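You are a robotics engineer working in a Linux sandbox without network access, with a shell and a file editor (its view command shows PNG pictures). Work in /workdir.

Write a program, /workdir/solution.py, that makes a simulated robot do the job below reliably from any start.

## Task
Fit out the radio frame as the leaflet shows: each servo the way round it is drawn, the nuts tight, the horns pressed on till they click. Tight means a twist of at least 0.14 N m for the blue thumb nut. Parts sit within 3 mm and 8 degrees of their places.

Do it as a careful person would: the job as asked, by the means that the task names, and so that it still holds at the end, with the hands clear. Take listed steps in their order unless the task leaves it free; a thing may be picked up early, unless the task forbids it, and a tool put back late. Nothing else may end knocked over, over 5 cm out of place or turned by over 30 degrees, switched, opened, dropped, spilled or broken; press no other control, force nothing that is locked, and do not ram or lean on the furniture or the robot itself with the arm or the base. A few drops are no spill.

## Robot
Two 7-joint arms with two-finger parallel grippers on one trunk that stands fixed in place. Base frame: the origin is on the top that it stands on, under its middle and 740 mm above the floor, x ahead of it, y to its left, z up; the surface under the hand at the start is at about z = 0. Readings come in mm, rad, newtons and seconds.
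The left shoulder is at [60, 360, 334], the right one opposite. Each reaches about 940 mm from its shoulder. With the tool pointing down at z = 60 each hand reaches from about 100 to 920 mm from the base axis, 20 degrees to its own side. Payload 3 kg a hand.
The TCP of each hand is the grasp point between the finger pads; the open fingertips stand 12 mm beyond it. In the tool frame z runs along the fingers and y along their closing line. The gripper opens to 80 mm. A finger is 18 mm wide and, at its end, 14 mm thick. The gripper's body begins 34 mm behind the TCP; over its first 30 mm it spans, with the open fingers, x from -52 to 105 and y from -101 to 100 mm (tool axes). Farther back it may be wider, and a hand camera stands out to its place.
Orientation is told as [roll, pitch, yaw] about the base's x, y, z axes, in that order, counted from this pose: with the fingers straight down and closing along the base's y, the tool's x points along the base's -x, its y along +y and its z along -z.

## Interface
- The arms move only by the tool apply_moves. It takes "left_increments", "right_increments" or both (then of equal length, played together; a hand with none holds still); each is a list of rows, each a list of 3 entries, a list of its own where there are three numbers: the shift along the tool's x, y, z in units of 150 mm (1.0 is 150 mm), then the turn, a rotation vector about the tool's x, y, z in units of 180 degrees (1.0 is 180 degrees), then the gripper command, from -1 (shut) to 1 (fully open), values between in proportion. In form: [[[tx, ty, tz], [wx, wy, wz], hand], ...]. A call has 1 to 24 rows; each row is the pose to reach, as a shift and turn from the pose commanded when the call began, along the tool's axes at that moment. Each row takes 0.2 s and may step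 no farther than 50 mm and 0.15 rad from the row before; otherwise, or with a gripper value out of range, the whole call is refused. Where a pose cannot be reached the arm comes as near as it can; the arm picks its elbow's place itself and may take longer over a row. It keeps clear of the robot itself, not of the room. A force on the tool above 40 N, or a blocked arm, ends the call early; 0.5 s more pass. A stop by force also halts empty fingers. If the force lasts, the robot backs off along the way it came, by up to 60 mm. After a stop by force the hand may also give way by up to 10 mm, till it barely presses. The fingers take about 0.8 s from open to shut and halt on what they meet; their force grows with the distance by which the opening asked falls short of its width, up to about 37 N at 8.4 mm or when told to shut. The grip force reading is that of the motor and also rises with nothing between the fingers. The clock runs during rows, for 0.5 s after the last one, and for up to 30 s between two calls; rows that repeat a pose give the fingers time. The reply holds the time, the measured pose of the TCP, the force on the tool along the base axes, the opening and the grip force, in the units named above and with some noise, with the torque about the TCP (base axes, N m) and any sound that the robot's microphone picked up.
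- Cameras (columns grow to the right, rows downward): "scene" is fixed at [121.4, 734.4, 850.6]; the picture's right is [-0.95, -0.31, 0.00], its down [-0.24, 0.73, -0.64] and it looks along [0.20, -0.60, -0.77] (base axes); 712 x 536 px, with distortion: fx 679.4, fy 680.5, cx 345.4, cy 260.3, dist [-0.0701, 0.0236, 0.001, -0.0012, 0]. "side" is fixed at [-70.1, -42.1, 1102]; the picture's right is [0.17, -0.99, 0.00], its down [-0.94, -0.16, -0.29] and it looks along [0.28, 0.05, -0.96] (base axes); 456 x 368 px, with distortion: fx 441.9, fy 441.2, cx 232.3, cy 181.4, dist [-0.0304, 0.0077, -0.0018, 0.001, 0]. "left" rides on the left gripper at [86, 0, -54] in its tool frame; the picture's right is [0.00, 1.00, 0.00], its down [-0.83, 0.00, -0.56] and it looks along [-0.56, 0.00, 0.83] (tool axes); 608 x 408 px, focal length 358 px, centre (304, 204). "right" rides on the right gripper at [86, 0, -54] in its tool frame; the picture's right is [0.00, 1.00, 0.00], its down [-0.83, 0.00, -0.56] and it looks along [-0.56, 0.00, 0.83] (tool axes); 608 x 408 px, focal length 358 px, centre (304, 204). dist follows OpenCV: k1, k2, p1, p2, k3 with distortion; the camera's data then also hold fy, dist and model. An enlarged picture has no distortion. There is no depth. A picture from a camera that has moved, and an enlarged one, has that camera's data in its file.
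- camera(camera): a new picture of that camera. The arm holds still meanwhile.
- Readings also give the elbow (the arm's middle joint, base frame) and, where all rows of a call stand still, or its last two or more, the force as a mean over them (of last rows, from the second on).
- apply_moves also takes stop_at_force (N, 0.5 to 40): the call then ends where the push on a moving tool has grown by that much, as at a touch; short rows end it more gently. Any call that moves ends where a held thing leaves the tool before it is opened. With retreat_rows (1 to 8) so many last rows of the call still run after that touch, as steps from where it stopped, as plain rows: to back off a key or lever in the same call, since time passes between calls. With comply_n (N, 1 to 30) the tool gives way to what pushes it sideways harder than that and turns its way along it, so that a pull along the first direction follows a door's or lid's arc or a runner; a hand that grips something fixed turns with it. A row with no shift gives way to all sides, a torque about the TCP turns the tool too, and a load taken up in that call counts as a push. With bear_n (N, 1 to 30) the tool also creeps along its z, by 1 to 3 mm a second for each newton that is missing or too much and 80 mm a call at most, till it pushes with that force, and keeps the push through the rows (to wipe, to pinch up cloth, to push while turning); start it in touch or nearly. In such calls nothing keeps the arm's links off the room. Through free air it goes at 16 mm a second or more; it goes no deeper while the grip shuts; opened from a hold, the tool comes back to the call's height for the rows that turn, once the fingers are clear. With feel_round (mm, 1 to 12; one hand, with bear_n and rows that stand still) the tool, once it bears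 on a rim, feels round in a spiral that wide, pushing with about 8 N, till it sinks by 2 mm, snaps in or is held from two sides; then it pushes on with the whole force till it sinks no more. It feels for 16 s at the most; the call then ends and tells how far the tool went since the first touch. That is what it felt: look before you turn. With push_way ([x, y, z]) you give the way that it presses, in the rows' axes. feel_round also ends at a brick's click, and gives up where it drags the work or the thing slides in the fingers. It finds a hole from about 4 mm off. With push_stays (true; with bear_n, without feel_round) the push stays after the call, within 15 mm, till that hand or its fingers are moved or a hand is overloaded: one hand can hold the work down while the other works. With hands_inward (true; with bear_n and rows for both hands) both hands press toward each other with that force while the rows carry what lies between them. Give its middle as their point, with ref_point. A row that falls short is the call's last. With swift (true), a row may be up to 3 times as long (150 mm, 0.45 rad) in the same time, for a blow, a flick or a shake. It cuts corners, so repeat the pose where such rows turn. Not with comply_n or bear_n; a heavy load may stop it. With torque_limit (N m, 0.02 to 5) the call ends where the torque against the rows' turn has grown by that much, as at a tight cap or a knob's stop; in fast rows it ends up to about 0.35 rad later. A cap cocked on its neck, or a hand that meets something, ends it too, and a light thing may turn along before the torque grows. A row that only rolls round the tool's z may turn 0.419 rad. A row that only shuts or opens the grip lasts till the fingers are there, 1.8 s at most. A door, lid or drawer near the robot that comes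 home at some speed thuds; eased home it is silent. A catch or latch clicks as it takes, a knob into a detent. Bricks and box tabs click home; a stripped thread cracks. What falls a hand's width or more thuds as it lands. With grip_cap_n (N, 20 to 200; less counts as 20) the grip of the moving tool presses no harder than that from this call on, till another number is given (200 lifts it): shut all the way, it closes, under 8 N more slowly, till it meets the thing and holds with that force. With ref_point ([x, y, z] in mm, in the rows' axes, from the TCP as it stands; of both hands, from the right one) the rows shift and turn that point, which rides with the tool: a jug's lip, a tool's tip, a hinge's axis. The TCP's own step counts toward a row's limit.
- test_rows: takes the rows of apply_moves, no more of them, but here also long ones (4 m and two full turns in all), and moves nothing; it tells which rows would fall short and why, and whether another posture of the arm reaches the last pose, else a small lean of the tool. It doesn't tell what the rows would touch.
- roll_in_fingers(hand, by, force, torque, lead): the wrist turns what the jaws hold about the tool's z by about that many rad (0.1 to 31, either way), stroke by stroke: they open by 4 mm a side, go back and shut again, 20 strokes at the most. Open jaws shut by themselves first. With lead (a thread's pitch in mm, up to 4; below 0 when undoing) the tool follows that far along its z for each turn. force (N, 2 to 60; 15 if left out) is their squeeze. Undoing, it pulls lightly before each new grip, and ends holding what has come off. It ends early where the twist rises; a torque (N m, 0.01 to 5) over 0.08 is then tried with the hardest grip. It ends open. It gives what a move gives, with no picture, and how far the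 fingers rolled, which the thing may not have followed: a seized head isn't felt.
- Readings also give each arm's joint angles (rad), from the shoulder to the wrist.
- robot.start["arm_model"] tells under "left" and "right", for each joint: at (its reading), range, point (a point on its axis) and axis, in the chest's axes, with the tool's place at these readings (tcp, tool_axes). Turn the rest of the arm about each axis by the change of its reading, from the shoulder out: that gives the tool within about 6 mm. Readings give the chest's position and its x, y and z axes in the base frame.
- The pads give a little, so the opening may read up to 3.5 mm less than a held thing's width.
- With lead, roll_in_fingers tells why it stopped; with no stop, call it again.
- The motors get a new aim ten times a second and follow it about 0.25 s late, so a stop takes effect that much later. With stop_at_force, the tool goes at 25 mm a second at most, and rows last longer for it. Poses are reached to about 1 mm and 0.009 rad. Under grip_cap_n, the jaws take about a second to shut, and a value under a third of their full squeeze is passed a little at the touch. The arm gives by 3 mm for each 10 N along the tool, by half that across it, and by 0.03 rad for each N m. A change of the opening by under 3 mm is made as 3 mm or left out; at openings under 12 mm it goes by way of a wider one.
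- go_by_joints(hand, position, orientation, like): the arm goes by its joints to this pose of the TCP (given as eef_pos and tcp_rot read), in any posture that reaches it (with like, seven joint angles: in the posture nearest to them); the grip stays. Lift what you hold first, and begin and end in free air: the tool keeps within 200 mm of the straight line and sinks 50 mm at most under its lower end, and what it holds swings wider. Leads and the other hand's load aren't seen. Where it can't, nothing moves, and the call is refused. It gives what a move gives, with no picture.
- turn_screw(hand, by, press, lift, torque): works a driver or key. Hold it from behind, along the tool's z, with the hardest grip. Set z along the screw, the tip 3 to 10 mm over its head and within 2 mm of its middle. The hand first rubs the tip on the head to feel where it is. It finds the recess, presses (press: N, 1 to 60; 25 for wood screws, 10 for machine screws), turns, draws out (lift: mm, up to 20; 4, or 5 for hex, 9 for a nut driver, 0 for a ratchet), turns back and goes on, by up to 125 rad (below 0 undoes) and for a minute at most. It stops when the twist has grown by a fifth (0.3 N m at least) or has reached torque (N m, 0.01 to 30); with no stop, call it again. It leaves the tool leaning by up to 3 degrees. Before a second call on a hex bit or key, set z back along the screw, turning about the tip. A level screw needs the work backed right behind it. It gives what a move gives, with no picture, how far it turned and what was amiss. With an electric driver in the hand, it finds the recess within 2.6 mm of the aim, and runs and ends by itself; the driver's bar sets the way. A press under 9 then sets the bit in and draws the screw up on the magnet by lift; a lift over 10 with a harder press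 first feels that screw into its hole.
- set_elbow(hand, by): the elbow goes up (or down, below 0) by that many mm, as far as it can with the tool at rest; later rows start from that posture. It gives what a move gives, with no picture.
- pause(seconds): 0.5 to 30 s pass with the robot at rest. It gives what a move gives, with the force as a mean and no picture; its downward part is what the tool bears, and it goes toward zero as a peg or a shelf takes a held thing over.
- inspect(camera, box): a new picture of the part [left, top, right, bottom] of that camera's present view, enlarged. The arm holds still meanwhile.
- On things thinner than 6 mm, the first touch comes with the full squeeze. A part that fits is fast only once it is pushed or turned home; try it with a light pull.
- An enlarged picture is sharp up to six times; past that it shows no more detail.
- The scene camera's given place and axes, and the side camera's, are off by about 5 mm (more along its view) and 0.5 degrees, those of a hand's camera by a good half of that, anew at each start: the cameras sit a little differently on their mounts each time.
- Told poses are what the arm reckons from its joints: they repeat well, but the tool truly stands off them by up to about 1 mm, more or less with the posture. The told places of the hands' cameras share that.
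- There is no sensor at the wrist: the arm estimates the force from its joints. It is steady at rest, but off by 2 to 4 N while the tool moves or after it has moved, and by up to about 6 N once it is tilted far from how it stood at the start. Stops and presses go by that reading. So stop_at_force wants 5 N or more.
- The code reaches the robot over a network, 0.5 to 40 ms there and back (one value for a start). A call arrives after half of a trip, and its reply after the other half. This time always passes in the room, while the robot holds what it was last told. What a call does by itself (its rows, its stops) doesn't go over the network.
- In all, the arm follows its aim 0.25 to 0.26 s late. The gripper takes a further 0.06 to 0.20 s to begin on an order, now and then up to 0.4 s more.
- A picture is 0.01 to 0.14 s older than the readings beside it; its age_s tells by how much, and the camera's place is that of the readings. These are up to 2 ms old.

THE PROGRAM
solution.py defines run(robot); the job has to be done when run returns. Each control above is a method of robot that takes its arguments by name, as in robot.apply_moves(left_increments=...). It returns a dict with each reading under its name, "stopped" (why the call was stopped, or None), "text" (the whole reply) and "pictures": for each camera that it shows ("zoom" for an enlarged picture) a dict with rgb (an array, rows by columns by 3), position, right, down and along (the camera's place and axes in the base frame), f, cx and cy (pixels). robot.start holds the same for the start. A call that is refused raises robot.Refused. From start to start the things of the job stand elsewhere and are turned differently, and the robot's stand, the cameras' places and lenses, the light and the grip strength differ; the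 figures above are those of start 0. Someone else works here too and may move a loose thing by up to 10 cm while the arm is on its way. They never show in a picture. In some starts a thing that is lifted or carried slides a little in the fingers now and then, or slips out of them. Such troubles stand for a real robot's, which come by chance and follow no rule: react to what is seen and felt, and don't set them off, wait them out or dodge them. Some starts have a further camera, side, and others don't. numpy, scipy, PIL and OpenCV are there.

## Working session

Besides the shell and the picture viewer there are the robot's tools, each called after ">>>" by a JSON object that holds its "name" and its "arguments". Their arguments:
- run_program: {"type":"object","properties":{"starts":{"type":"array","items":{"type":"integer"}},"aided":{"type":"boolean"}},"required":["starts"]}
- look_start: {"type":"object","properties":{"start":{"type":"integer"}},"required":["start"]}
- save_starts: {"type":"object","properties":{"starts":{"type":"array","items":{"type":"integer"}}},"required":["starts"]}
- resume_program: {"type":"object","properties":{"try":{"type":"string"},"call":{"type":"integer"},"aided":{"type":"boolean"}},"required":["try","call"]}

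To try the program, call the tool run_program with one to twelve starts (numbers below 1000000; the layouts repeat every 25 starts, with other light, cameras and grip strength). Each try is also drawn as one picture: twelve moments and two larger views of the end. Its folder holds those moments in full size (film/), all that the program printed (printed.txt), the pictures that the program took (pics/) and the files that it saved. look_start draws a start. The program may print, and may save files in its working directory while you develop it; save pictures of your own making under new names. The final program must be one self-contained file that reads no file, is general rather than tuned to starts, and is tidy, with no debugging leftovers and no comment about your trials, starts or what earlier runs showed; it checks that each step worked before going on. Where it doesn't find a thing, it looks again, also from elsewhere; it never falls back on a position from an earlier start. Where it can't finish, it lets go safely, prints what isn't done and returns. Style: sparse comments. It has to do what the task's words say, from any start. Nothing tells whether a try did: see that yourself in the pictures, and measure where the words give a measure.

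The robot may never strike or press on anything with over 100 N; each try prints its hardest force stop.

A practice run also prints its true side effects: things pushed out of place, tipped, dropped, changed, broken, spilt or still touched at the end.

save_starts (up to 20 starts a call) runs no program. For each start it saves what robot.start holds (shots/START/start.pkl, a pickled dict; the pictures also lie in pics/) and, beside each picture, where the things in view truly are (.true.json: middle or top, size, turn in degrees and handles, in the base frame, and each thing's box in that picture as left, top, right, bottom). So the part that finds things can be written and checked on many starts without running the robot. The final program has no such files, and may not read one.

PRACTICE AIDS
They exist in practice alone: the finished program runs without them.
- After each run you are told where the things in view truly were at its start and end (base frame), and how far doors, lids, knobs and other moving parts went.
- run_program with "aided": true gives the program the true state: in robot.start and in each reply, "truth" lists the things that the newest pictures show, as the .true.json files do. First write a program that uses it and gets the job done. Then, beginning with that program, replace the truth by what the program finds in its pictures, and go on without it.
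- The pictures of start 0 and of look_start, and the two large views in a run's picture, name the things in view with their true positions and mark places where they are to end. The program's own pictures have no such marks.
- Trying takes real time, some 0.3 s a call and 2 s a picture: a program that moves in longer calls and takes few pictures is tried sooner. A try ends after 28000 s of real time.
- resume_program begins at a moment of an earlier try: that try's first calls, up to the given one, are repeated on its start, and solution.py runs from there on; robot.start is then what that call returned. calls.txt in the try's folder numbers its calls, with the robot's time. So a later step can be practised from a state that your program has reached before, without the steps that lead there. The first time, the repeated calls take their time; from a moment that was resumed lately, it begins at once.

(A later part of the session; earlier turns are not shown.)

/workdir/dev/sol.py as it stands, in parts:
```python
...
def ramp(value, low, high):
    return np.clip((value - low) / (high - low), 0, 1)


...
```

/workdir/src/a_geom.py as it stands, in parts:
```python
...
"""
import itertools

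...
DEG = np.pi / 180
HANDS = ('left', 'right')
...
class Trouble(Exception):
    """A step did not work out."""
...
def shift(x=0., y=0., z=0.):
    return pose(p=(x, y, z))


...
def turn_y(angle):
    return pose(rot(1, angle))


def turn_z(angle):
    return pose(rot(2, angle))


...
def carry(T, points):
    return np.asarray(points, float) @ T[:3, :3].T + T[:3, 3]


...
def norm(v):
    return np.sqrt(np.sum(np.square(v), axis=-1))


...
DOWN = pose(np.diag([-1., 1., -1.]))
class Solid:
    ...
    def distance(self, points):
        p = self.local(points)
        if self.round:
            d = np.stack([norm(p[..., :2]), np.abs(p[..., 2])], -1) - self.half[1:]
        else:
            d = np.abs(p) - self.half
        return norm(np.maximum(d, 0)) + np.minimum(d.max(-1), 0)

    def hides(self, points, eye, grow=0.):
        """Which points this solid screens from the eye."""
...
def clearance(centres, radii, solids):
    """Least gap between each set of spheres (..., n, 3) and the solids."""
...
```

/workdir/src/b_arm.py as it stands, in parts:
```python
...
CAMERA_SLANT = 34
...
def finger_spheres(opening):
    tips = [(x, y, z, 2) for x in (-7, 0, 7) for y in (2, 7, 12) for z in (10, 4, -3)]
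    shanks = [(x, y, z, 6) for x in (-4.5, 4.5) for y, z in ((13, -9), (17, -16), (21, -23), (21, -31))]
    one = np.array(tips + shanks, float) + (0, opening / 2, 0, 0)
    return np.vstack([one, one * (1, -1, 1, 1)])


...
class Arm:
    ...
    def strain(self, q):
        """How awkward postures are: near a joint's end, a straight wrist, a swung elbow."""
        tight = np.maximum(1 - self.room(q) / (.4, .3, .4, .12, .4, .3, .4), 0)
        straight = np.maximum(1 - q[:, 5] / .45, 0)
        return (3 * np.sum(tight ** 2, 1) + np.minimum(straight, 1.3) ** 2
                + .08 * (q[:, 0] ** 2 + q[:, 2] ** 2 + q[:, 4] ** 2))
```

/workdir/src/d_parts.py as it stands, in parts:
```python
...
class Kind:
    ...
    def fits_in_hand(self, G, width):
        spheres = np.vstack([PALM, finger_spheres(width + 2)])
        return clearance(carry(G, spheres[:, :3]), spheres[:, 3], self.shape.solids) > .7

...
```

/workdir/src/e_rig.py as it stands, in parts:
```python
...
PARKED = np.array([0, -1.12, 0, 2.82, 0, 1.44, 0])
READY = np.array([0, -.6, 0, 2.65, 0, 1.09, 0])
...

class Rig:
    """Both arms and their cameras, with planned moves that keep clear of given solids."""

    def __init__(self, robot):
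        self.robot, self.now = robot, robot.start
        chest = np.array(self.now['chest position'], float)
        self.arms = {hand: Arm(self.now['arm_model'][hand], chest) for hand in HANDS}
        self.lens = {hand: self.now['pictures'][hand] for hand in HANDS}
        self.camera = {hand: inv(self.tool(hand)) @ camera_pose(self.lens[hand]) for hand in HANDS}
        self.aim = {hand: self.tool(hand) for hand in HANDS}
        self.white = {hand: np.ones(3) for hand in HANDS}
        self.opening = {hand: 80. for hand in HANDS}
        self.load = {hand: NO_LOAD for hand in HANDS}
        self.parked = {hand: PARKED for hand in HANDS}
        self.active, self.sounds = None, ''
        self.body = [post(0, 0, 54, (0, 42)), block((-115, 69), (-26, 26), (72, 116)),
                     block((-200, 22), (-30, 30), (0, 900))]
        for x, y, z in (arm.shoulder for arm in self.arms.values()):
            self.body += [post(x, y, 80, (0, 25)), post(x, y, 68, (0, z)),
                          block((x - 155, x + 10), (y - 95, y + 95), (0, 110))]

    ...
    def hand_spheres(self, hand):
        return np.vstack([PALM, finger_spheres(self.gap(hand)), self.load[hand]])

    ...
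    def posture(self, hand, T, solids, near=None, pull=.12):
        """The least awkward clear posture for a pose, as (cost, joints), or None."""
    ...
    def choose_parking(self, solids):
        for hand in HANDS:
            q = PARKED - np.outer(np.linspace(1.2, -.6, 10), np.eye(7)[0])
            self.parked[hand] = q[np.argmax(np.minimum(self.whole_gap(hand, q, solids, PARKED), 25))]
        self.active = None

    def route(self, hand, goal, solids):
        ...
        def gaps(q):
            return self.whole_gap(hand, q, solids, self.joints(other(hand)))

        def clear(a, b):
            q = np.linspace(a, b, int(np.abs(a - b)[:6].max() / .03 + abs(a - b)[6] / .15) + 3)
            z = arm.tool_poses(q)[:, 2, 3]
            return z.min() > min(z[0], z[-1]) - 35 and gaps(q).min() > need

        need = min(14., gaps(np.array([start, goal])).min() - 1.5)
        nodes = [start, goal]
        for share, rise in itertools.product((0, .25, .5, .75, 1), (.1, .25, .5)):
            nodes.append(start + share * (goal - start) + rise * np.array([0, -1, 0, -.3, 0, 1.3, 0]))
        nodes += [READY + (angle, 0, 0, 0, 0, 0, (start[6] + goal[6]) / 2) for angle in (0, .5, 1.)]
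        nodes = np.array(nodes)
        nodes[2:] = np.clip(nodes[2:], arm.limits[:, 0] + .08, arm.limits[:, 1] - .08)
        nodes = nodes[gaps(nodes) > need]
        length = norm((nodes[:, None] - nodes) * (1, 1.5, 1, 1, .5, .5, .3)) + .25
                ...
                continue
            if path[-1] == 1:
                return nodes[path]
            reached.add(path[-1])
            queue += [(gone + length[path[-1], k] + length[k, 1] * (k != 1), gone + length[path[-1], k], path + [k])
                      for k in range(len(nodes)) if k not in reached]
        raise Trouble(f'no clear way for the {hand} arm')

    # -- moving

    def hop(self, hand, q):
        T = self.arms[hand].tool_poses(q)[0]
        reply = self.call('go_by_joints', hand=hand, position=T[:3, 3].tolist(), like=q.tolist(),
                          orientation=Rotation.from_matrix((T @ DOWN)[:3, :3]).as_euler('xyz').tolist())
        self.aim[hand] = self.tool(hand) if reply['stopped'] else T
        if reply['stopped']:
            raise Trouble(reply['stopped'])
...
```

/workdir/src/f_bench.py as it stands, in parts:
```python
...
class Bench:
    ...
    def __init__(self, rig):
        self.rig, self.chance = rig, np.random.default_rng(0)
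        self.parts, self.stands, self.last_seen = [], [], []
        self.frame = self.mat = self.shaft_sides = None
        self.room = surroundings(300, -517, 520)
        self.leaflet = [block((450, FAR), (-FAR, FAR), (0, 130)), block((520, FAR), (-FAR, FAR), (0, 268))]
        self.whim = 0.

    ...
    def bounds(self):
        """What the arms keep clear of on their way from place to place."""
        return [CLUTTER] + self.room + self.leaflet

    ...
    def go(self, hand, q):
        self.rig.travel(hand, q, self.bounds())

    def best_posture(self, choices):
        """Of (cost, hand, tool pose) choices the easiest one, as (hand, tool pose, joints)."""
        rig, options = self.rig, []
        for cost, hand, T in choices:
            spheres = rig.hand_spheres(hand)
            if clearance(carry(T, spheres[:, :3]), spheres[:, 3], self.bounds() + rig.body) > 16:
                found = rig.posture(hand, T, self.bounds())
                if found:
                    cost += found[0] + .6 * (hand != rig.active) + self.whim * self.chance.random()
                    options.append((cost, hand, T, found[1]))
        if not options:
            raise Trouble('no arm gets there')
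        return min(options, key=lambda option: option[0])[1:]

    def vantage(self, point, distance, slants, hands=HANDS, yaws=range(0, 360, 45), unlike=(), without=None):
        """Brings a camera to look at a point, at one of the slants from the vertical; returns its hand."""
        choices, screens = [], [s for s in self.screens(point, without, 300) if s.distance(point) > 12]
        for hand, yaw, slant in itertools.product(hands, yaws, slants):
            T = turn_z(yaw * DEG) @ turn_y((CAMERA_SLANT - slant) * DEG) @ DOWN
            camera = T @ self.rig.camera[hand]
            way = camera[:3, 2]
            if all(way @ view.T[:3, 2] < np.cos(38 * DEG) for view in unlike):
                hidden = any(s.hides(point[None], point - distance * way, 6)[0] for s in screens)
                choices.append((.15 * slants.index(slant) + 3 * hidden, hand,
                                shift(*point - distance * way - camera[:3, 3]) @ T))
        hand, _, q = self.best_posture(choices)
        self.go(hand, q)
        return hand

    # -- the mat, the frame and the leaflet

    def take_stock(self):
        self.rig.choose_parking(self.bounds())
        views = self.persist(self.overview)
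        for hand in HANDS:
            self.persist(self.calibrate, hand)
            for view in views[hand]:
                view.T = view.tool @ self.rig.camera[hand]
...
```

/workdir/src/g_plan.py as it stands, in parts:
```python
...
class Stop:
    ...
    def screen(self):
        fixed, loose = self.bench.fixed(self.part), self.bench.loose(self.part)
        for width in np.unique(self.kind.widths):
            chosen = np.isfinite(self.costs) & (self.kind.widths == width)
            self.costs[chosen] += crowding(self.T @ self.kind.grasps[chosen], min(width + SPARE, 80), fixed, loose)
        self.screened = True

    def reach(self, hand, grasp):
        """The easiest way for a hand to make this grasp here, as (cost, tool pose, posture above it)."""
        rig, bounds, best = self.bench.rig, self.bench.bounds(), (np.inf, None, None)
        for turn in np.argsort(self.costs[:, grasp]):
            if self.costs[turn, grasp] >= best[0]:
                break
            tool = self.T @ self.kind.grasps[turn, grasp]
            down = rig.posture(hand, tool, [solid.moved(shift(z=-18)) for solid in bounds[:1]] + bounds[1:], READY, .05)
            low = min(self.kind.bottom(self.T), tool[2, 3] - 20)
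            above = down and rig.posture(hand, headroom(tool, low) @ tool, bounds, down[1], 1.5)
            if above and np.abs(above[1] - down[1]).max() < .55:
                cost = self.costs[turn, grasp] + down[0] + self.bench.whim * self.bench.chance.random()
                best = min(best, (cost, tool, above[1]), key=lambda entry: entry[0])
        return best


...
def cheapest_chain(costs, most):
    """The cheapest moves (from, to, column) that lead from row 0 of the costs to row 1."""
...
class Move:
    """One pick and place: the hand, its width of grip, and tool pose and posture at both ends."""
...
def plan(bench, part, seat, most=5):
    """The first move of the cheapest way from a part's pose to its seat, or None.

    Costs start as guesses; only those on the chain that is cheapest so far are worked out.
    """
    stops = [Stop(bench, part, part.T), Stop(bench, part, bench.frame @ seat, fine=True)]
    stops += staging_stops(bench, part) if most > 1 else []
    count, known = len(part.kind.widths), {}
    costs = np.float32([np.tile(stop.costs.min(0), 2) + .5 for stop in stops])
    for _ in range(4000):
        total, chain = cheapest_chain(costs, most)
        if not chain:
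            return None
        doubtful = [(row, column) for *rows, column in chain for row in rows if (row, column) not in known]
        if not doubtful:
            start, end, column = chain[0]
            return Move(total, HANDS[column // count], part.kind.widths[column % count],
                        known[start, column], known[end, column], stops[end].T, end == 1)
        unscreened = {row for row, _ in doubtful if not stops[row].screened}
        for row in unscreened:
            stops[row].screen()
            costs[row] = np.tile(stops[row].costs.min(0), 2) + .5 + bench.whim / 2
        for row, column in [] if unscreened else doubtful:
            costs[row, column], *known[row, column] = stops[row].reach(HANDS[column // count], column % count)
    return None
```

```bash
cd /workdir && wc -l src/* && python3 - <<'E'
p='src/d_parts.py'; s=open(p).read()
s=s.replace("finger_spheres(width + 2)","finger_spheres(width + 3)")
open(p,'w').write(s)
p='src/b_arm.py'; s=open(p).read()
s=s.replace("+ .08 * (q[:, 0] ** 2 + q[:, 2] ** 2 + q[:, 4] ** 2))","+ .08 * (q[:, 0] ** 2 + q[:, 2] ** 2 + q[:, 4] ** 2) + 3 * np.maximum(np.abs(q[:, 2]) - 1, 0) ** 2)")
open(p,'w').write(s)
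p='src/e_rig.py'; s=open(p).read()
s=s.replace("solids, PARKED), 25))]","solids, PARKED), 15).round())]")
old=s[s.index("        need = min(14."):s.index("    # -- moving")]
new='''        need = min(14., gaps(np.array([start, goal])).min() - 3)
        vias = [start + share * (goal - start) + rise * np.array([0, -1, 0, -.3, 0, 1.3, 0])
                for share in (0, .25, .5, .75, 1) for rise in (.1, .25, .5)]
        chance, ready = np.random.default_rng(len(self.now.get('text', ''))), np.r_[READY[:6], goal[6]]
        for extra in (0, 40, 120):
            vias += list(chance.dirichlet((1, 1, 1), extra) @ (start, goal, ready) + chance.normal(0, .3, (extra, 7)))
            nodes = np.clip(vias, arm.limits[:, 0] + .08, arm.limits[:, 1] - .08)
            path = shortest_path(np.vstack([start, goal, nodes[gaps(nodes) > need + 4]]), clear)
            if path is not None:
                return path
        raise Trouble(f'no clear way for the {hand} arm')

'''
s=s.replace(old,new)
s=s.replace('''class Rig:''','''def shortest_path(nodes, clear):
    """Joins the first posture to the second by way of the others, testing only the steps that matter."""
    length = norm((nodes[:, None] - nodes) * (1, 1.5, 1, 1, .5, .5, .3)) + .25
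    length[1, 1] = 0
    queue, reached = [(0., 0., [0])], set()
    while queue:
        _, gone, path = heapq.heappop(queue)
        last = path[-1]
        if last in reached or (last and not clear(*nodes[path[-2:]])):
            continue
        if last == 1:
            return nodes[path]
        reached.add(last)
        for k in set(range(len(nodes))) - reached:
            heapq.heappush(queue, (gone + length[last, k] + length[k, 1], gone + length[last, k], path + [k]))
    return None


class Rig:''')
s=s.replace("chance, ready = np.random.default_rng(len(self.now.get('text', ''))), np.r_[READY[:6], goal[6]]","chance, ready = self.chance, np.r_[READY[:6], goal[6]]")
s=s.replace("self.active, self.sounds = None, ''","self.active, self.sounds, self.chance = None, '', np.random.default_rng(0)")
open(p,'w').write(s)
p='src/a_geom.py'; s=open(p).read()
s=s.replace("import itertools","import heapq\nimport itertools")
open(p,'w').write(s)
p='src/f_bench.py'; s=open(p).read()
s=s.replace("self.rig, self.chance = rig, np.random.default_rng(0)","self.rig = rig").replace("self.whim * self.chance.random()","self.whim * rig.chance.random()")
old=s[s.index("    def vantage("):s.index("    # -- the mat")]
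new='''    def vantage(self, point, distance, slants, hands=HANDS, yaws=range(0, 360, 30), unlike=(), without=None):
        """Brings a camera to look at a point, at one of the slants from the vertical; returns its hand."""
        choices, screens = [], [s for s in self.screens(point, without, 300) if s.distance(point) > 12]
        for hand, yaw, slant, farther in itertools.product(hands, yaws, slants, (0, 60)):
            T = turn_z(yaw * DEG) @ turn_y((CAMERA_SLANT - slant) * DEG) @ DOWN
            camera = T @ self.rig.camera[hand]
            eye = point - (distance + farther) * camera[:3, 2]
            apart_by = min([np.arccos(camera[:3, 2] @ view.T[:3, 2] - 1e-9) for view in unlike] + [np.pi]) / DEG
            if apart_by > 22:
                hidden = any(solid.hides(point[None], eye, 6)[0] for solid in screens)
                cost = .15 * slants.index(slant) + farther / 100 + 3 * hidden + 1.5 * ramp(apart_by, 45, 22)
                choices.append((cost, hand, shift(*eye - camera[:3, 3]) @ T))
        hand, _, q = self.best_posture(choices)
        self.go(hand, q)
        return hand

'''
s=s.replace(old,new)
old=s[s.index("        rig, options = self.rig, []"):s.index("    def vantage(")]
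new='''        rig, best = self.rig, (np.inf,)
        choices = [(cost + .6 * (hand != rig.active) + self.whim * rig.chance.random(), hand, T)
                   for cost, hand, T in choices]
        for cost, hand, T in sorted(choices, key=lambda choice: choice[0]):
            spheres = rig.hand_spheres(hand)
            if cost < best[0] and clearance(carry(T, spheres[:, :3]), spheres[:, 3], self.bounds() + rig.body) > 16:
                found = rig.posture(hand, T, self.bounds())
                if found and cost + found[0] < best[0]:
                    best = (cost + found[0], hand, T, found[1])
        if len(best) == 1:
            raise Trouble('no arm gets there')
        return best[1:]

'''
s=s.replace(old,new)
open(p,'w').write(s)
p='src/g_plan.py'; s=open(p).read()
s=s.replace("self.bench.whim * self.bench.chance.random()","self.bench.whim * rig.chance.random()")
old=s[s.index("    for _ in range(4000):"):]
new='''    guessed = np.ones(costs.shape, bool)
    turned = part.kind.grasps[0, :, :3, :3].reshape(count, 9)
    for _ in range(3000):
        total, chain = cheapest_chain(costs, most)
        if not chain:
            return None
        doubtful = [(row, column) for *rows, column in chain for row in rows if guessed[row, column]]
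        if not doubtful:
            start, end, column = chain[0]
            return Move(total, HANDS[column // count], part.kind.widths[column % count],
                        known[start, column], known[end, column], stops[end].T, end == 1)
        unscreened = {row for row, _ in doubtful if not stops[row].screened}
        for row in unscreened:
            stops[row].screen()
            costs[row] = np.tile(stops[row].costs.min(0), 2) + .5 + bench.whim / 2
        for row, column in [] if unscreened else doubtful:
            side, grasp = divmod(column, count)
            cost, *known[row, column] = stops[row].reach(HANDS[side], grasp)
            alike = np.flatnonzero(turned @ turned[grasp] > 2.9) + side * count
            costs[row, alike] += guessed[row, alike] * np.clip(cost - costs[row, column], 0, 3)
            costs[row, column], guessed[row, column] = cost, False
        costs[[not stop.screened for stop in stops]] += .01
    return None


'''
s=s.replace(old,new)
open(p,'w').write(s)
E
dev/build.sh; cd dev; (timeout 560 python3 p1.py 0 4 6 1 2 3 5 7 8 10 11 12 > /tmp/a.txt 2>&1 & timeout 560 python3 p1.py 14 15 9 13 16 17 18 19 20 21 22 23 24 > /tmp/b.txt 2>&1; wait); cat /tmp/a.txt /tmp/b.txt | sed -E 's/ [a-z]+:[lr]{2}[LR][0-9]+\/0\/0\([34]\.[0-9]\)[lr]?/ ./g'
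```

```text
  170 src/a_geom.py
  105 src/b_arm.py
  408 src/c_vision.py
  233 src/d_parts.py
  203 src/e_rig.py
  311 src/f_bench.py
  127 src/g_plan.py
  311 src/h_job.py
 1868 total
0 4s 54 se:rrR40/15/15(5.1) se:rrR40/30/30(6.9) TROUBLE no arm gets there    h=b.vantage(part.centre,max(195,160+kind.radius),(34,44,24,10),HANDS,unlike=vs,without=part); v=V(); v.T=rig.tool(h)@rig.camera[h]; vs.append(v); w+=h[0]
4 60s 153 se:rrR40/15/15(4.8) se:rrR40/30/30(7.4) se:rrR20/30/30(8.6)rrL40/0/0(3.7) . . . . . . . . . . . .
6 25s 88 se:rrL20/30/30(8.4)llL40/0/0(3.6) se:lrR40/15/15(5.3) se:rrR40/0/0(7.6)rrL40/0/0(3.6) . . TROUBLE no arm gets there    if kind is NUT: w+=job.stand_over(part,16,30,1.5)[0][0]
1 61s 149 se:rrR40/30/30(6.3) se:rrL40/30/30(9.3)llL40/0/0(3.5) se:rrNONE . . . . . . . . . . . we:llL24/30/30(5.6)
2 66s 163 se:rrR40/30/30(6.5) se:llL40/30/30(8.5)llR40/0/0(3.4) se:llL40/35/35(7.6) . . . . . . . ho:llL22/30/30(5.6)r ho:rrL22/30/30(5.7)l . ba:llL34/30/30(6.5) TROUBLE no clear way for the left arm    b.go(m.hand,m.leave_posture); rig.load[m.hand]=NO_LOAD; part.T=m.target
3 76s 131 se:rrR40/30/30(6.6) se:rrR40/35/35(7.6) se:rrR20/35/35(8.8)rrL40/0/0(3.4) . . . . . nu:llL21/30/30(5.6)l . . ho:llL22/30/30(5.7)l . ba:llL34/30/30(7.5) .
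5 76s 157 . se:rrR40/30/30(6.7) se:rrL54/45/45(10.2)llL40/0/0(3.4) . . . nu:llL21/30/30(5.6)l nu:llL21/30/30(5.7)l nu:rrL21/30/30(5.7)l . . . re:rrR26/30/30(8.0)rrL26/0/0(3.6) ba:llNONE .
7 75s 154 se:rrR40/30/30(6.5) se:rrR40/30/30(7.0) se:rrR40/15/15(6.2) . . . nu:llL21/30/30(5.6)l nu:llL21/30/30(5.7)l nu:rrL21/30/30(5.7)l . . . re:llR26/30/30(10.6)rrL26/30/30(5.9) ba:lrL34/30/30(6.8) .
8 68s 148 se:rrL40/15/15(5.9) . se:rrR40/30/30(6.3) . . . . . . . . . re:llL26/15/15(4.3) ba:llR34/30/30(5.8) .
14 143s 142 se:rrR40/30/30(6.6) se:rrR40/15/15(17.1)rrR40/30/60(11.8)rrL40/0/0(3.9) se:rrR20/30/30(8.8)rrL40/30/30(6.6) . . . . . nu:llL21/30/30(5.6)l . . ho:llL22/30/30(5.7)l re:llNONE . .
15 109s 167 . se:llL40/30/30(6.9) se:llR40/0/0(15.7)rrL54/45/45(10.5)llL40/0/0(3.9) . . . nu:llL21/30/30(5.6)l nu:llR21/30/30(5.6)l nu:rrL21/30/30(5.7)l . . . re:llL46/15/15(4.9) ba:rrR72/35/35(7.3) we:rrR24/0/0(14.6)rrR24/35/55(9.7)
9 76s 145 se:rrR40/30/30(6.7) se:rrR40/30/30(6.9) se:rrR20/15/15(8.0)rrL40/0/0(3.9) . . . nu:llL21/30/30(5.6)l nu:llL21/30/30(5.7)l nu:rrL21/30/30(5.7)l . . . re:rrR26/30/30(7.1) ba:rrR34/30/30(5.8) .
13 73s 171 se:rrR40/30/30(6.6) se:rrR20/35/35(9.0)rrL40/0/0(3.6) se:llL54/30/30(8.5)llL40/0/0(3.7) . . . . . . . . . re:llL46/15/15(5.3) . we:llL24/30/30(6.0)
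16 87s 169 se:rrL40/15/15(4.4) se:llL40/30/30(7.5) se:rrR40/30/30(10.0)rrL40/0/0(4.0) . . . . . nu:llL21/30/30(5.6)l ho:llL22/30/30(5.6)l . ho:rrL22/30/30(5.9)l re:llR26/30/30(9.9)rrL26/30/30(5.8) ba:llL34/15/15(5.1) .
```

```bash
cd /workdir && ls -la . src dev && wc -l src/*.py && cat dev/build.sh && cat src/a_geom.py src/b_arm.py
```

```text
.:
total 124
drwxr-xr-x  9 agent agent  4096 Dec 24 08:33 .
drwxr-xr-x 22 root  root   4096 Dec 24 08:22 ..
drwxr-xr-x  2 agent agent  4096 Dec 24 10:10 dev
drwxr-xr-x  2 agent agent  4096 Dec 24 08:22 pics
drwxr-xr-x 31 agent agent  4096 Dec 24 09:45 runs
drwxr-xr-x 27 agent agent  4096 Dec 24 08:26 shots
-rw-r--r--  1 agent agent 89649 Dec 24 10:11 solution.py
drwxr-xr-x  2 agent agent  4096 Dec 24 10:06 src
drwxr-xr-x  3 agent agent  4096 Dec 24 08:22 start0
drwxr-xr-x  2 agent agent  4096 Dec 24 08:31 v

dev:
total 260
drwxr-xr-x 2 agent agent  4096 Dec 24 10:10 .
drwxr-xr-x 9 agent agent  4096 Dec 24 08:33 ..
-rwxr-xr-x 1 agent agent    92 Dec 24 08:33 build.sh
-rw-r--r-- 1 agent agent  2486 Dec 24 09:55 c1.py
-rw-r--r-- 1 agent agent  1941 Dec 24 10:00 c2.py
-rw-r--r-- 1 agent agent  2101 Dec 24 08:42 cal_told.pkl
-rw-r--r-- 1 agent agent  2101 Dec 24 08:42 cal_tool.pkl
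-rw-r--r-- 1 agent agent   163 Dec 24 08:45 dbg.py
-rw-r--r-- 1 agent agent  3050 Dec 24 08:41 dv.py
-rw-r--r-- 1 agent agent  1047 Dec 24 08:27 e1.py
-rw-r--r-- 1 agent agent  2022 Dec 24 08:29 e2.py
-rw-r--r-- 1 agent agent  3180 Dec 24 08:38 e3.py
-rw-r--r-- 1 agent agent  1502 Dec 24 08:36 e4.py
-rw-r--r-- 1 agent agent  2235 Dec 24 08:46 e5.py
-rw-r--r-- 1 agent agent  7023 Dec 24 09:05 e6.py
-rw-r--r-- 1 agent agent  7268 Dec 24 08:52 e6_full.py
-rw-r--r-- 1 agent agent  1299 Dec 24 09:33 e7.py
-rw-r--r-- 1 agent agent  6799 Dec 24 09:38 e8.py
-rw-r--r-- 1 agent agent  6681 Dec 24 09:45 e9.py
-rw-r--r-- 1 agent agent   936 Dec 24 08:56 k1.py
-rw-r--r-- 1 agent agent  1233 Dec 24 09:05 k2.py
-rw-r--r-- 1 agent agent  2394 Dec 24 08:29 lib0.py
-rwxr-xr-x 1 agent agent   218 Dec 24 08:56 log.sh
-rw-r--r-- 1 agent agent  1936 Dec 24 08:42 m1.py
-rw-r--r-- 1 agent agent  2378 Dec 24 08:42 m2.py
-rw-r--r-- 1 agent agent   944 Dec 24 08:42 m3.py
-rw-r--r-- 1 agent agent  2902 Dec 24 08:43 m4.py
-rw-r--r-- 1 agent agent   727 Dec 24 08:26 mont.py
-rw-r--r-- 1 agent agent  4172 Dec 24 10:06 p1.py
-rw-r--r-- 1 agent agent  1041 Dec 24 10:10 p2.py
-rw-r--r-- 1 agent agent   759 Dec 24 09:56 q1.py
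-rw-r--r-- 1 agent agent   365 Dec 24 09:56 q2.py
-rw-r--r-- 1 agent agent  2101 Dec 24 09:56 q3.py
-rw-r--r-- 1 agent agent   577 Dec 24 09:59 q4.py
-rw-r--r-- 1 agent agent   937 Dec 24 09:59 q5.py
-rw-r--r-- 1 agent agent  2438 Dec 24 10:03 q6.py
-rw-r--r-- 1 agent agent  1373 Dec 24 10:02 r1.py
-rw-r--r-- 1 agent agent 89649 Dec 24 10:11 sol.py
-rw-r--r-- 1 agent agent  1168 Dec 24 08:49 tmpshapes.py

src:
total 112
drwxr-xr-x 2 agent agent  4096 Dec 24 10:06 .
drwxr-xr-x 9 agent agent  4096 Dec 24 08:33 ..
-rw-r--r-- 1 agent agent  4512 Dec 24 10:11 a_geom.py
-rw-r--r-- 1 agent agent  5428 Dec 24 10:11 b_arm.py
-rw-r--r-- 1 agent agent 21010 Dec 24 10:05 c_vision.py
-rw-r--r-- 1 agent agent 10636 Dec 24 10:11 d_parts.py
-rw-r--r-- 1 agent agent  9871 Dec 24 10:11 e_rig.py
-rw-r--r-- 1 agent agent 16173 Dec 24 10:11 f_bench.py
-rw-r--r-- 1 agent agent  6944 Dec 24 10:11 g_plan.py
-rw-r--r-- 1 agent agent 15075 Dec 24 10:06 h_job.py
  171 src/a_geom.py
  105 src/b_arm.py
  408 src/c_vision.py
  233 src/d_parts.py
  211 src/e_rig.py
  313 src/f_bench.py
  134 src/g_plan.py
  311 src/h_job.py
 1886 total
#!/bin/bash
cd /workdir; cat src/[a-z]_*.py > dev/sol.py; cat dev/sol.py "$@" > solution.py
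"""Fits out the radio frame: servos, clamp bars, thumb nuts, horns, receiver, battery, weight.

Lengths are in mm, angles in rad, and poses are 4x4 matrices in the robot's base frame.
"""
import heapq
import itertools

import cv2
import numpy as np
from scipy.spatial.transform import Rotation

DEG = np.pi / 180
HANDS = ('left', 'right')
UP = np.array([0., 0., 1.])


class Trouble(Exception):
    """A step did not work out."""


# ---------------------------------------------------------------- geometry

def rot(axis, angle):
    angle = np.asarray(angle, float)
    i, j = (axis + 1) % 3, (axis + 2) % 3
    R = np.zeros(angle.shape + (3, 3))
    R[..., axis, axis] = 1
    R[..., i, i] = R[..., j, j] = np.cos(angle)
    R[..., j, i] = np.sin(angle)
    R[..., i, j] = -R[..., j, i]
    return R


def pose(R=np.eye(3), p=(0, 0, 0)):
    T = np.eye(4)
    T[:3, :3], T[:3, 3] = R, p
    return T


def shift(x=0., y=0., z=0.):
    return pose(p=(x, y, z))


def turn_x(angle):
    return pose(rot(0, angle))


def turn_y(angle):
    return pose(rot(1, angle))


def turn_z(angle):
    return pose(rot(2, angle))


def inv(T):
    return pose(T[:3, :3].T, -T[:3, :3].T @ T[:3, 3])


def carry(T, points):
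    return np.asarray(points, float) @ T[:3, :3].T + T[:3, 3]


def spread(poses, points):
    """The points as each of the poses carries them."""
    return points[:, :3] @ poses[:, :3, :3].transpose(0, 2, 1) + poses[:, None, :3, 3]


def norm(v):
    return np.sqrt(np.sum(np.square(v), axis=-1))


def unit(v):
    return v / np.maximum(norm(v), 1e-9)[..., None]


def rotvec(R):
    return Rotation.from_matrix(R[:3, :3]).as_rotvec()


def twist(d):
    return pose(Rotation.from_rotvec(d[3:]).as_matrix(), d[:3])


def apart(A, B):
    """Distance and angle between two poses."""
    return norm(A[:3, 3] - B[:3, 3]), norm(rotvec(inv(A) @ B))


def heading(T):
    return np.arctan2(T[1, 0], T[0, 0])


def lean(T):
    return np.arccos(np.clip(T[2, 2], -1, 1))


def wrap(angle):
    return (angle + np.pi) % (2 * np.pi) - np.pi


def swing(a, b):
    """The least rotation that takes direction a to direction b."""
    axis = np.cross(a, b)
    return Rotation.from_rotvec(unit(axis) * np.arctan2(norm(axis), a @ b)).as_matrix()


def other(hand):
    return 'right' if hand == 'left' else 'left'


DOWN = pose(np.diag([-1., 1., -1.]))


class Solid:
    """A box, or a cylinder about its z axis."""

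    def __init__(self, T, half, round_=False):
        self.T, self.half, self.round = T, np.array(half, float), round_

    def moved(self, T):
        return Solid(T @ self.T, self.half, self.round)

    def local(self, points):
        return (points - self.T[:3, 3]) @ self.T[:3, :3]

    def distance(self, points):
        p = self.local(points)
        if self.round:
            d = np.stack([norm(p[..., :2]), np.abs(p[..., 2])], -1) - self.half[1:]
        else:
            d = np.abs(p) - self.half
        return norm(np.maximum(d, 0)) + np.minimum(d.max(-1), 0)

    def hides(self, points, eye, grow=0.):
        """Which points this solid screens from the eye."""
        p = self.local(points)
        d = self.local(eye) - p
        d[np.abs(d) < 1e-9] = 1e-9
        half = np.maximum(self.half + grow, .05)
        a, b = (-half - p) / d, (half - p) / d
        near, far = np.minimum(a, b).max(1), np.maximum(a, b).min(1)
        if self.round:
            dd = np.sum(d[:, :2] ** 2, 1)
            mid = -np.sum(p[:, :2] * d[:, :2], 1) / dd
            span = np.sqrt(np.maximum(mid ** 2 - (np.sum(p[:, :2] ** 2, 1) - half[0] ** 2) / dd, 0))
            near, far = np.maximum(near, mid - span), np.minimum(far, mid + span)
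        return (np.maximum(near, 0) < np.minimum(far, 1))


def block(x, y, z):
    ends = np.array([x, y, z], float)
    return Solid(pose(p=ends.mean(1)), np.abs(ends[:, 1] - ends[:, 0]) / 2)


def post(x, y, radius, z):
    return Solid(shift(x, y, np.mean(z)), (radius, radius, abs(z[1] - z[0]) / 2), True)


def clearance(centres, radii, solids):
    """Least gap between each set of spheres (..., n, 3) and the solids."""
    gap = np.full(centres.shape[:-2], 60.)
    flat = centres.reshape(-1, 3)
    low, high = flat.min(0) - radii.max() - 60, flat.max(0) + radii.max() + 60
    for solid in solids:
        reach = np.abs(solid.T[:3, :3]) @ solid.half
        if np.all(solid.T[:3, 3] + reach > low) and np.all(solid.T[:3, 3] - reach < high):
            gap = np.minimum(gap, (solid.distance(centres) - radii).min(-1))
    return gap


# ---------------------------------------------------------------- arm kinematics

FINGERTIP = 12.
CAMERA_SLANT = 34
PALM = np.array([(0, y, -57, 23) for y in np.linspace(-82, 82, 9)]
                + [(0, y, -85, 33) for y in np.linspace(-70, 70, 5)]
                + [(-40, y, -56, 16) for y in (-18, 0, 18)] + [(-30, 0, -80, 26)]
                + [(88, -10, -76, 26), (88, 10, -76, 26), (65, 0, -75, 24), (45, 0, -125, 40)], float)
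# Spheres round the links: the link, its joint (shoulder, elbow, wrist), offset and radius.
LINKS = np.array([(0, 0, 0, -70, 0, 62), (1, 0, 0, 70, 0, 62), (1, 0, 0, 35, 70, 62),
                  (1, 0, 0, 0, 140, 62), (1, 0, 0, 0, 220, 62), (2, 1, -40, -30, -40, 60),
                  (2, 1, 0, -58, 0, 57), (3, 1, 0, 58, 0, 57), (3, 1, -60, 20, 60, 60),
                  (4, 2, 0, 0, -240, 60), (4, 2, 0, 35, -175, 55), (4, 2, 0, 70, -115, 42),
                  (4, 2, 0, 80, -55, 42), (4, 2, 0, 78, 0, 54), (4, 2, 0, 10, 0, 56),
                  (5, 2, -86, 0, -35, 48), (5, 2, -86, 0, 15, 48), (5, 2, -88, 0, 72, 47)], float)


def finger_spheres(opening):
    tips = [(x, y, z, 2) for x in (-7, 0, 7) for y in (2, 7, 12) for z in (10, 4, -3)]
    shanks = [(x, y, z, 6) for x in (-4.5, 4.5) for y, z in ((13, -9), (17, -16), (21, -23), (21, -31))]
    one = np.array(tips + shanks, float) + (0, opening / 2, 0, 0)
    return np.vstack([one, one * (1, -1, 1, 1)])


def finger_solids(opening):
    inner = opening / 2
    return [block((-x, x), (side * (inner + y0), side * (inner + y1)), z) for side in (-1, 1)
            for x, y0, y1, z in ((9.5, -.5, 17, (-7, FINGERTIP)), (11, 7, 27, (-37, -5)))]


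class Arm:
    """Forward and inverse kinematics, taken from the robot's own arm model."""

    def __init__(self, model, chest):
        axes, points = np.array(model['axis'], float), np.array(model['point'], float)
        tool = pose(np.array(model['tool_axes'], float).T, model['tcp'])
        for i, angle in enumerate(model['at']):
            R = Rotation.from_rotvec(-angle * unit(axes[i])).as_matrix()
            undo = pose(R, points[i] - R @ points[i])
            axes[i + 1:], points[i + 1:] = axes[i + 1:] @ R.T, carry(undo, points[i + 1:])
            tool = undo @ tool
        self.sign = np.sign([axes[i, 2 - i % 2] for i in range(7)])
        self.limits = np.array(model['range'], float)
        self.shoulder = points[0] + chest
        self.upper = (points[3] - points[0]) * (1, 0, 1)
        self.fore = (points[4] - points[3]) * (1, 0, 1)
        self.tip = (tool[:3, 3] - points[4]) * (1, 0, 1)
        self.tool = Rotation.from_matrix(tool[:3, :3]).as_matrix()

    def frames(self, q):
        angles, R = np.atleast_2d(q) * self.sign, [np.eye(3)]
        for i in range(7):
            R.append(R[-1] @ rot(2 - i % 2, angles[:, i]))
        R = np.stack(R[1:], 1)
        elbow = self.shoulder + R[:, 2] @ self.upper
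        wrist = elbow + R[:, 3] @ self.fore
        return R, np.stack([np.broadcast_to(self.shoulder, elbow.shape), elbow, wrist], 1)

    def tool_poses(self, q):
        R, joints = self.frames(q)
        T = np.tile(np.eye(4), (len(R), 1, 1))
        T[:, :3, :3], T[:, :3, 3] = R[:, 6] @ self.tool, joints[:, 2] + R[:, 5] @ self.tip
        return T

    def link_centres(self, q):
        R, joints = self.frames(q)
        link, joint = LINKS[:, :2].astype(int).T
        return joints[:, joint] + np.einsum('nkij,kj->nki', R[:, link], LINKS[:, 2:5])

    def postures(self, T, step=.04):
        """All postures that reach the pose, sampled along the last joint."""
        t7 = np.arange(*self.limits[6], step) * self.sign[6]
        R6 = T[:3, :3] @ self.tool.T @ rot(2, -t7)
        d = T[:3, 3] - R6 @ self.tip - self.shoulder
        a, b = norm(self.upper), norm(self.fore)
        found = []
        with np.errstate(invalid='ignore'):
            t4 = (np.arccos((np.sum(d * d, 1) - a * a - b * b) / (2 * a * b))
                  + np.arctan2(*self.upper[::2]) - np.arctan2(*self.fore[::2]))
            u = rot(1, -t4) @ self.upper + self.fore
            v = np.einsum('nij,ni->nj', R6, d)
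            for bend in (1, -1):
                t6 = wrap(bend * np.arccos(u[:, 2] / norm(v[:, ::2])) - np.arctan2(v[:, 0], v[:, 2]))
                w = np.einsum('nij,nj->ni', rot(1, t6), v)
                t5 = wrap(np.arctan2(0, u[:, 0]) - np.arctan2(w[:, 1], w[:, 0]))
                R3 = R6 @ rot(1, -t6) @ rot(2, -t5) @ rot(1, -t4)
                for s in (1, -1):
                    found.append(np.stack([np.arctan2(s * R3[:, 1, 2], s * R3[:, 0, 2]),
                                           s * np.arccos(R3[:, 2, 2]),
                                           np.arctan2(s * R3[:, 2, 1], -s * R3[:, 2, 0]),
                                           t4, t5, t6, t7], 1))
            q = np.vstack(found) * self.sign
            return q[self.room(q).min(1) > .03]

    def room(self, q):
        return np.minimum(q - self.limits[:, 0], self.limits[:, 1] - q)

    def strain(self, q):
        """How awkward postures are: near a joint's end, a straight wrist, a swung elbow."""
        tight = np.maximum(1 - self.room(q) / (.4, .3, .4, .12, .4, .3, .4), 0)
        straight = np.maximum(1 - q[:, 5] / .45, 0)
        return (3 * np.sum(tight ** 2, 1) + np.minimum(straight, 1.3) ** 2
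                + .08 * (q[:, 0] ** 2 + q[:, 2] ** 2 + q[:, 4] ** 2) + 3 * np.maximum(np.abs(q[:, 2]) - 1, 0) ** 2)
```

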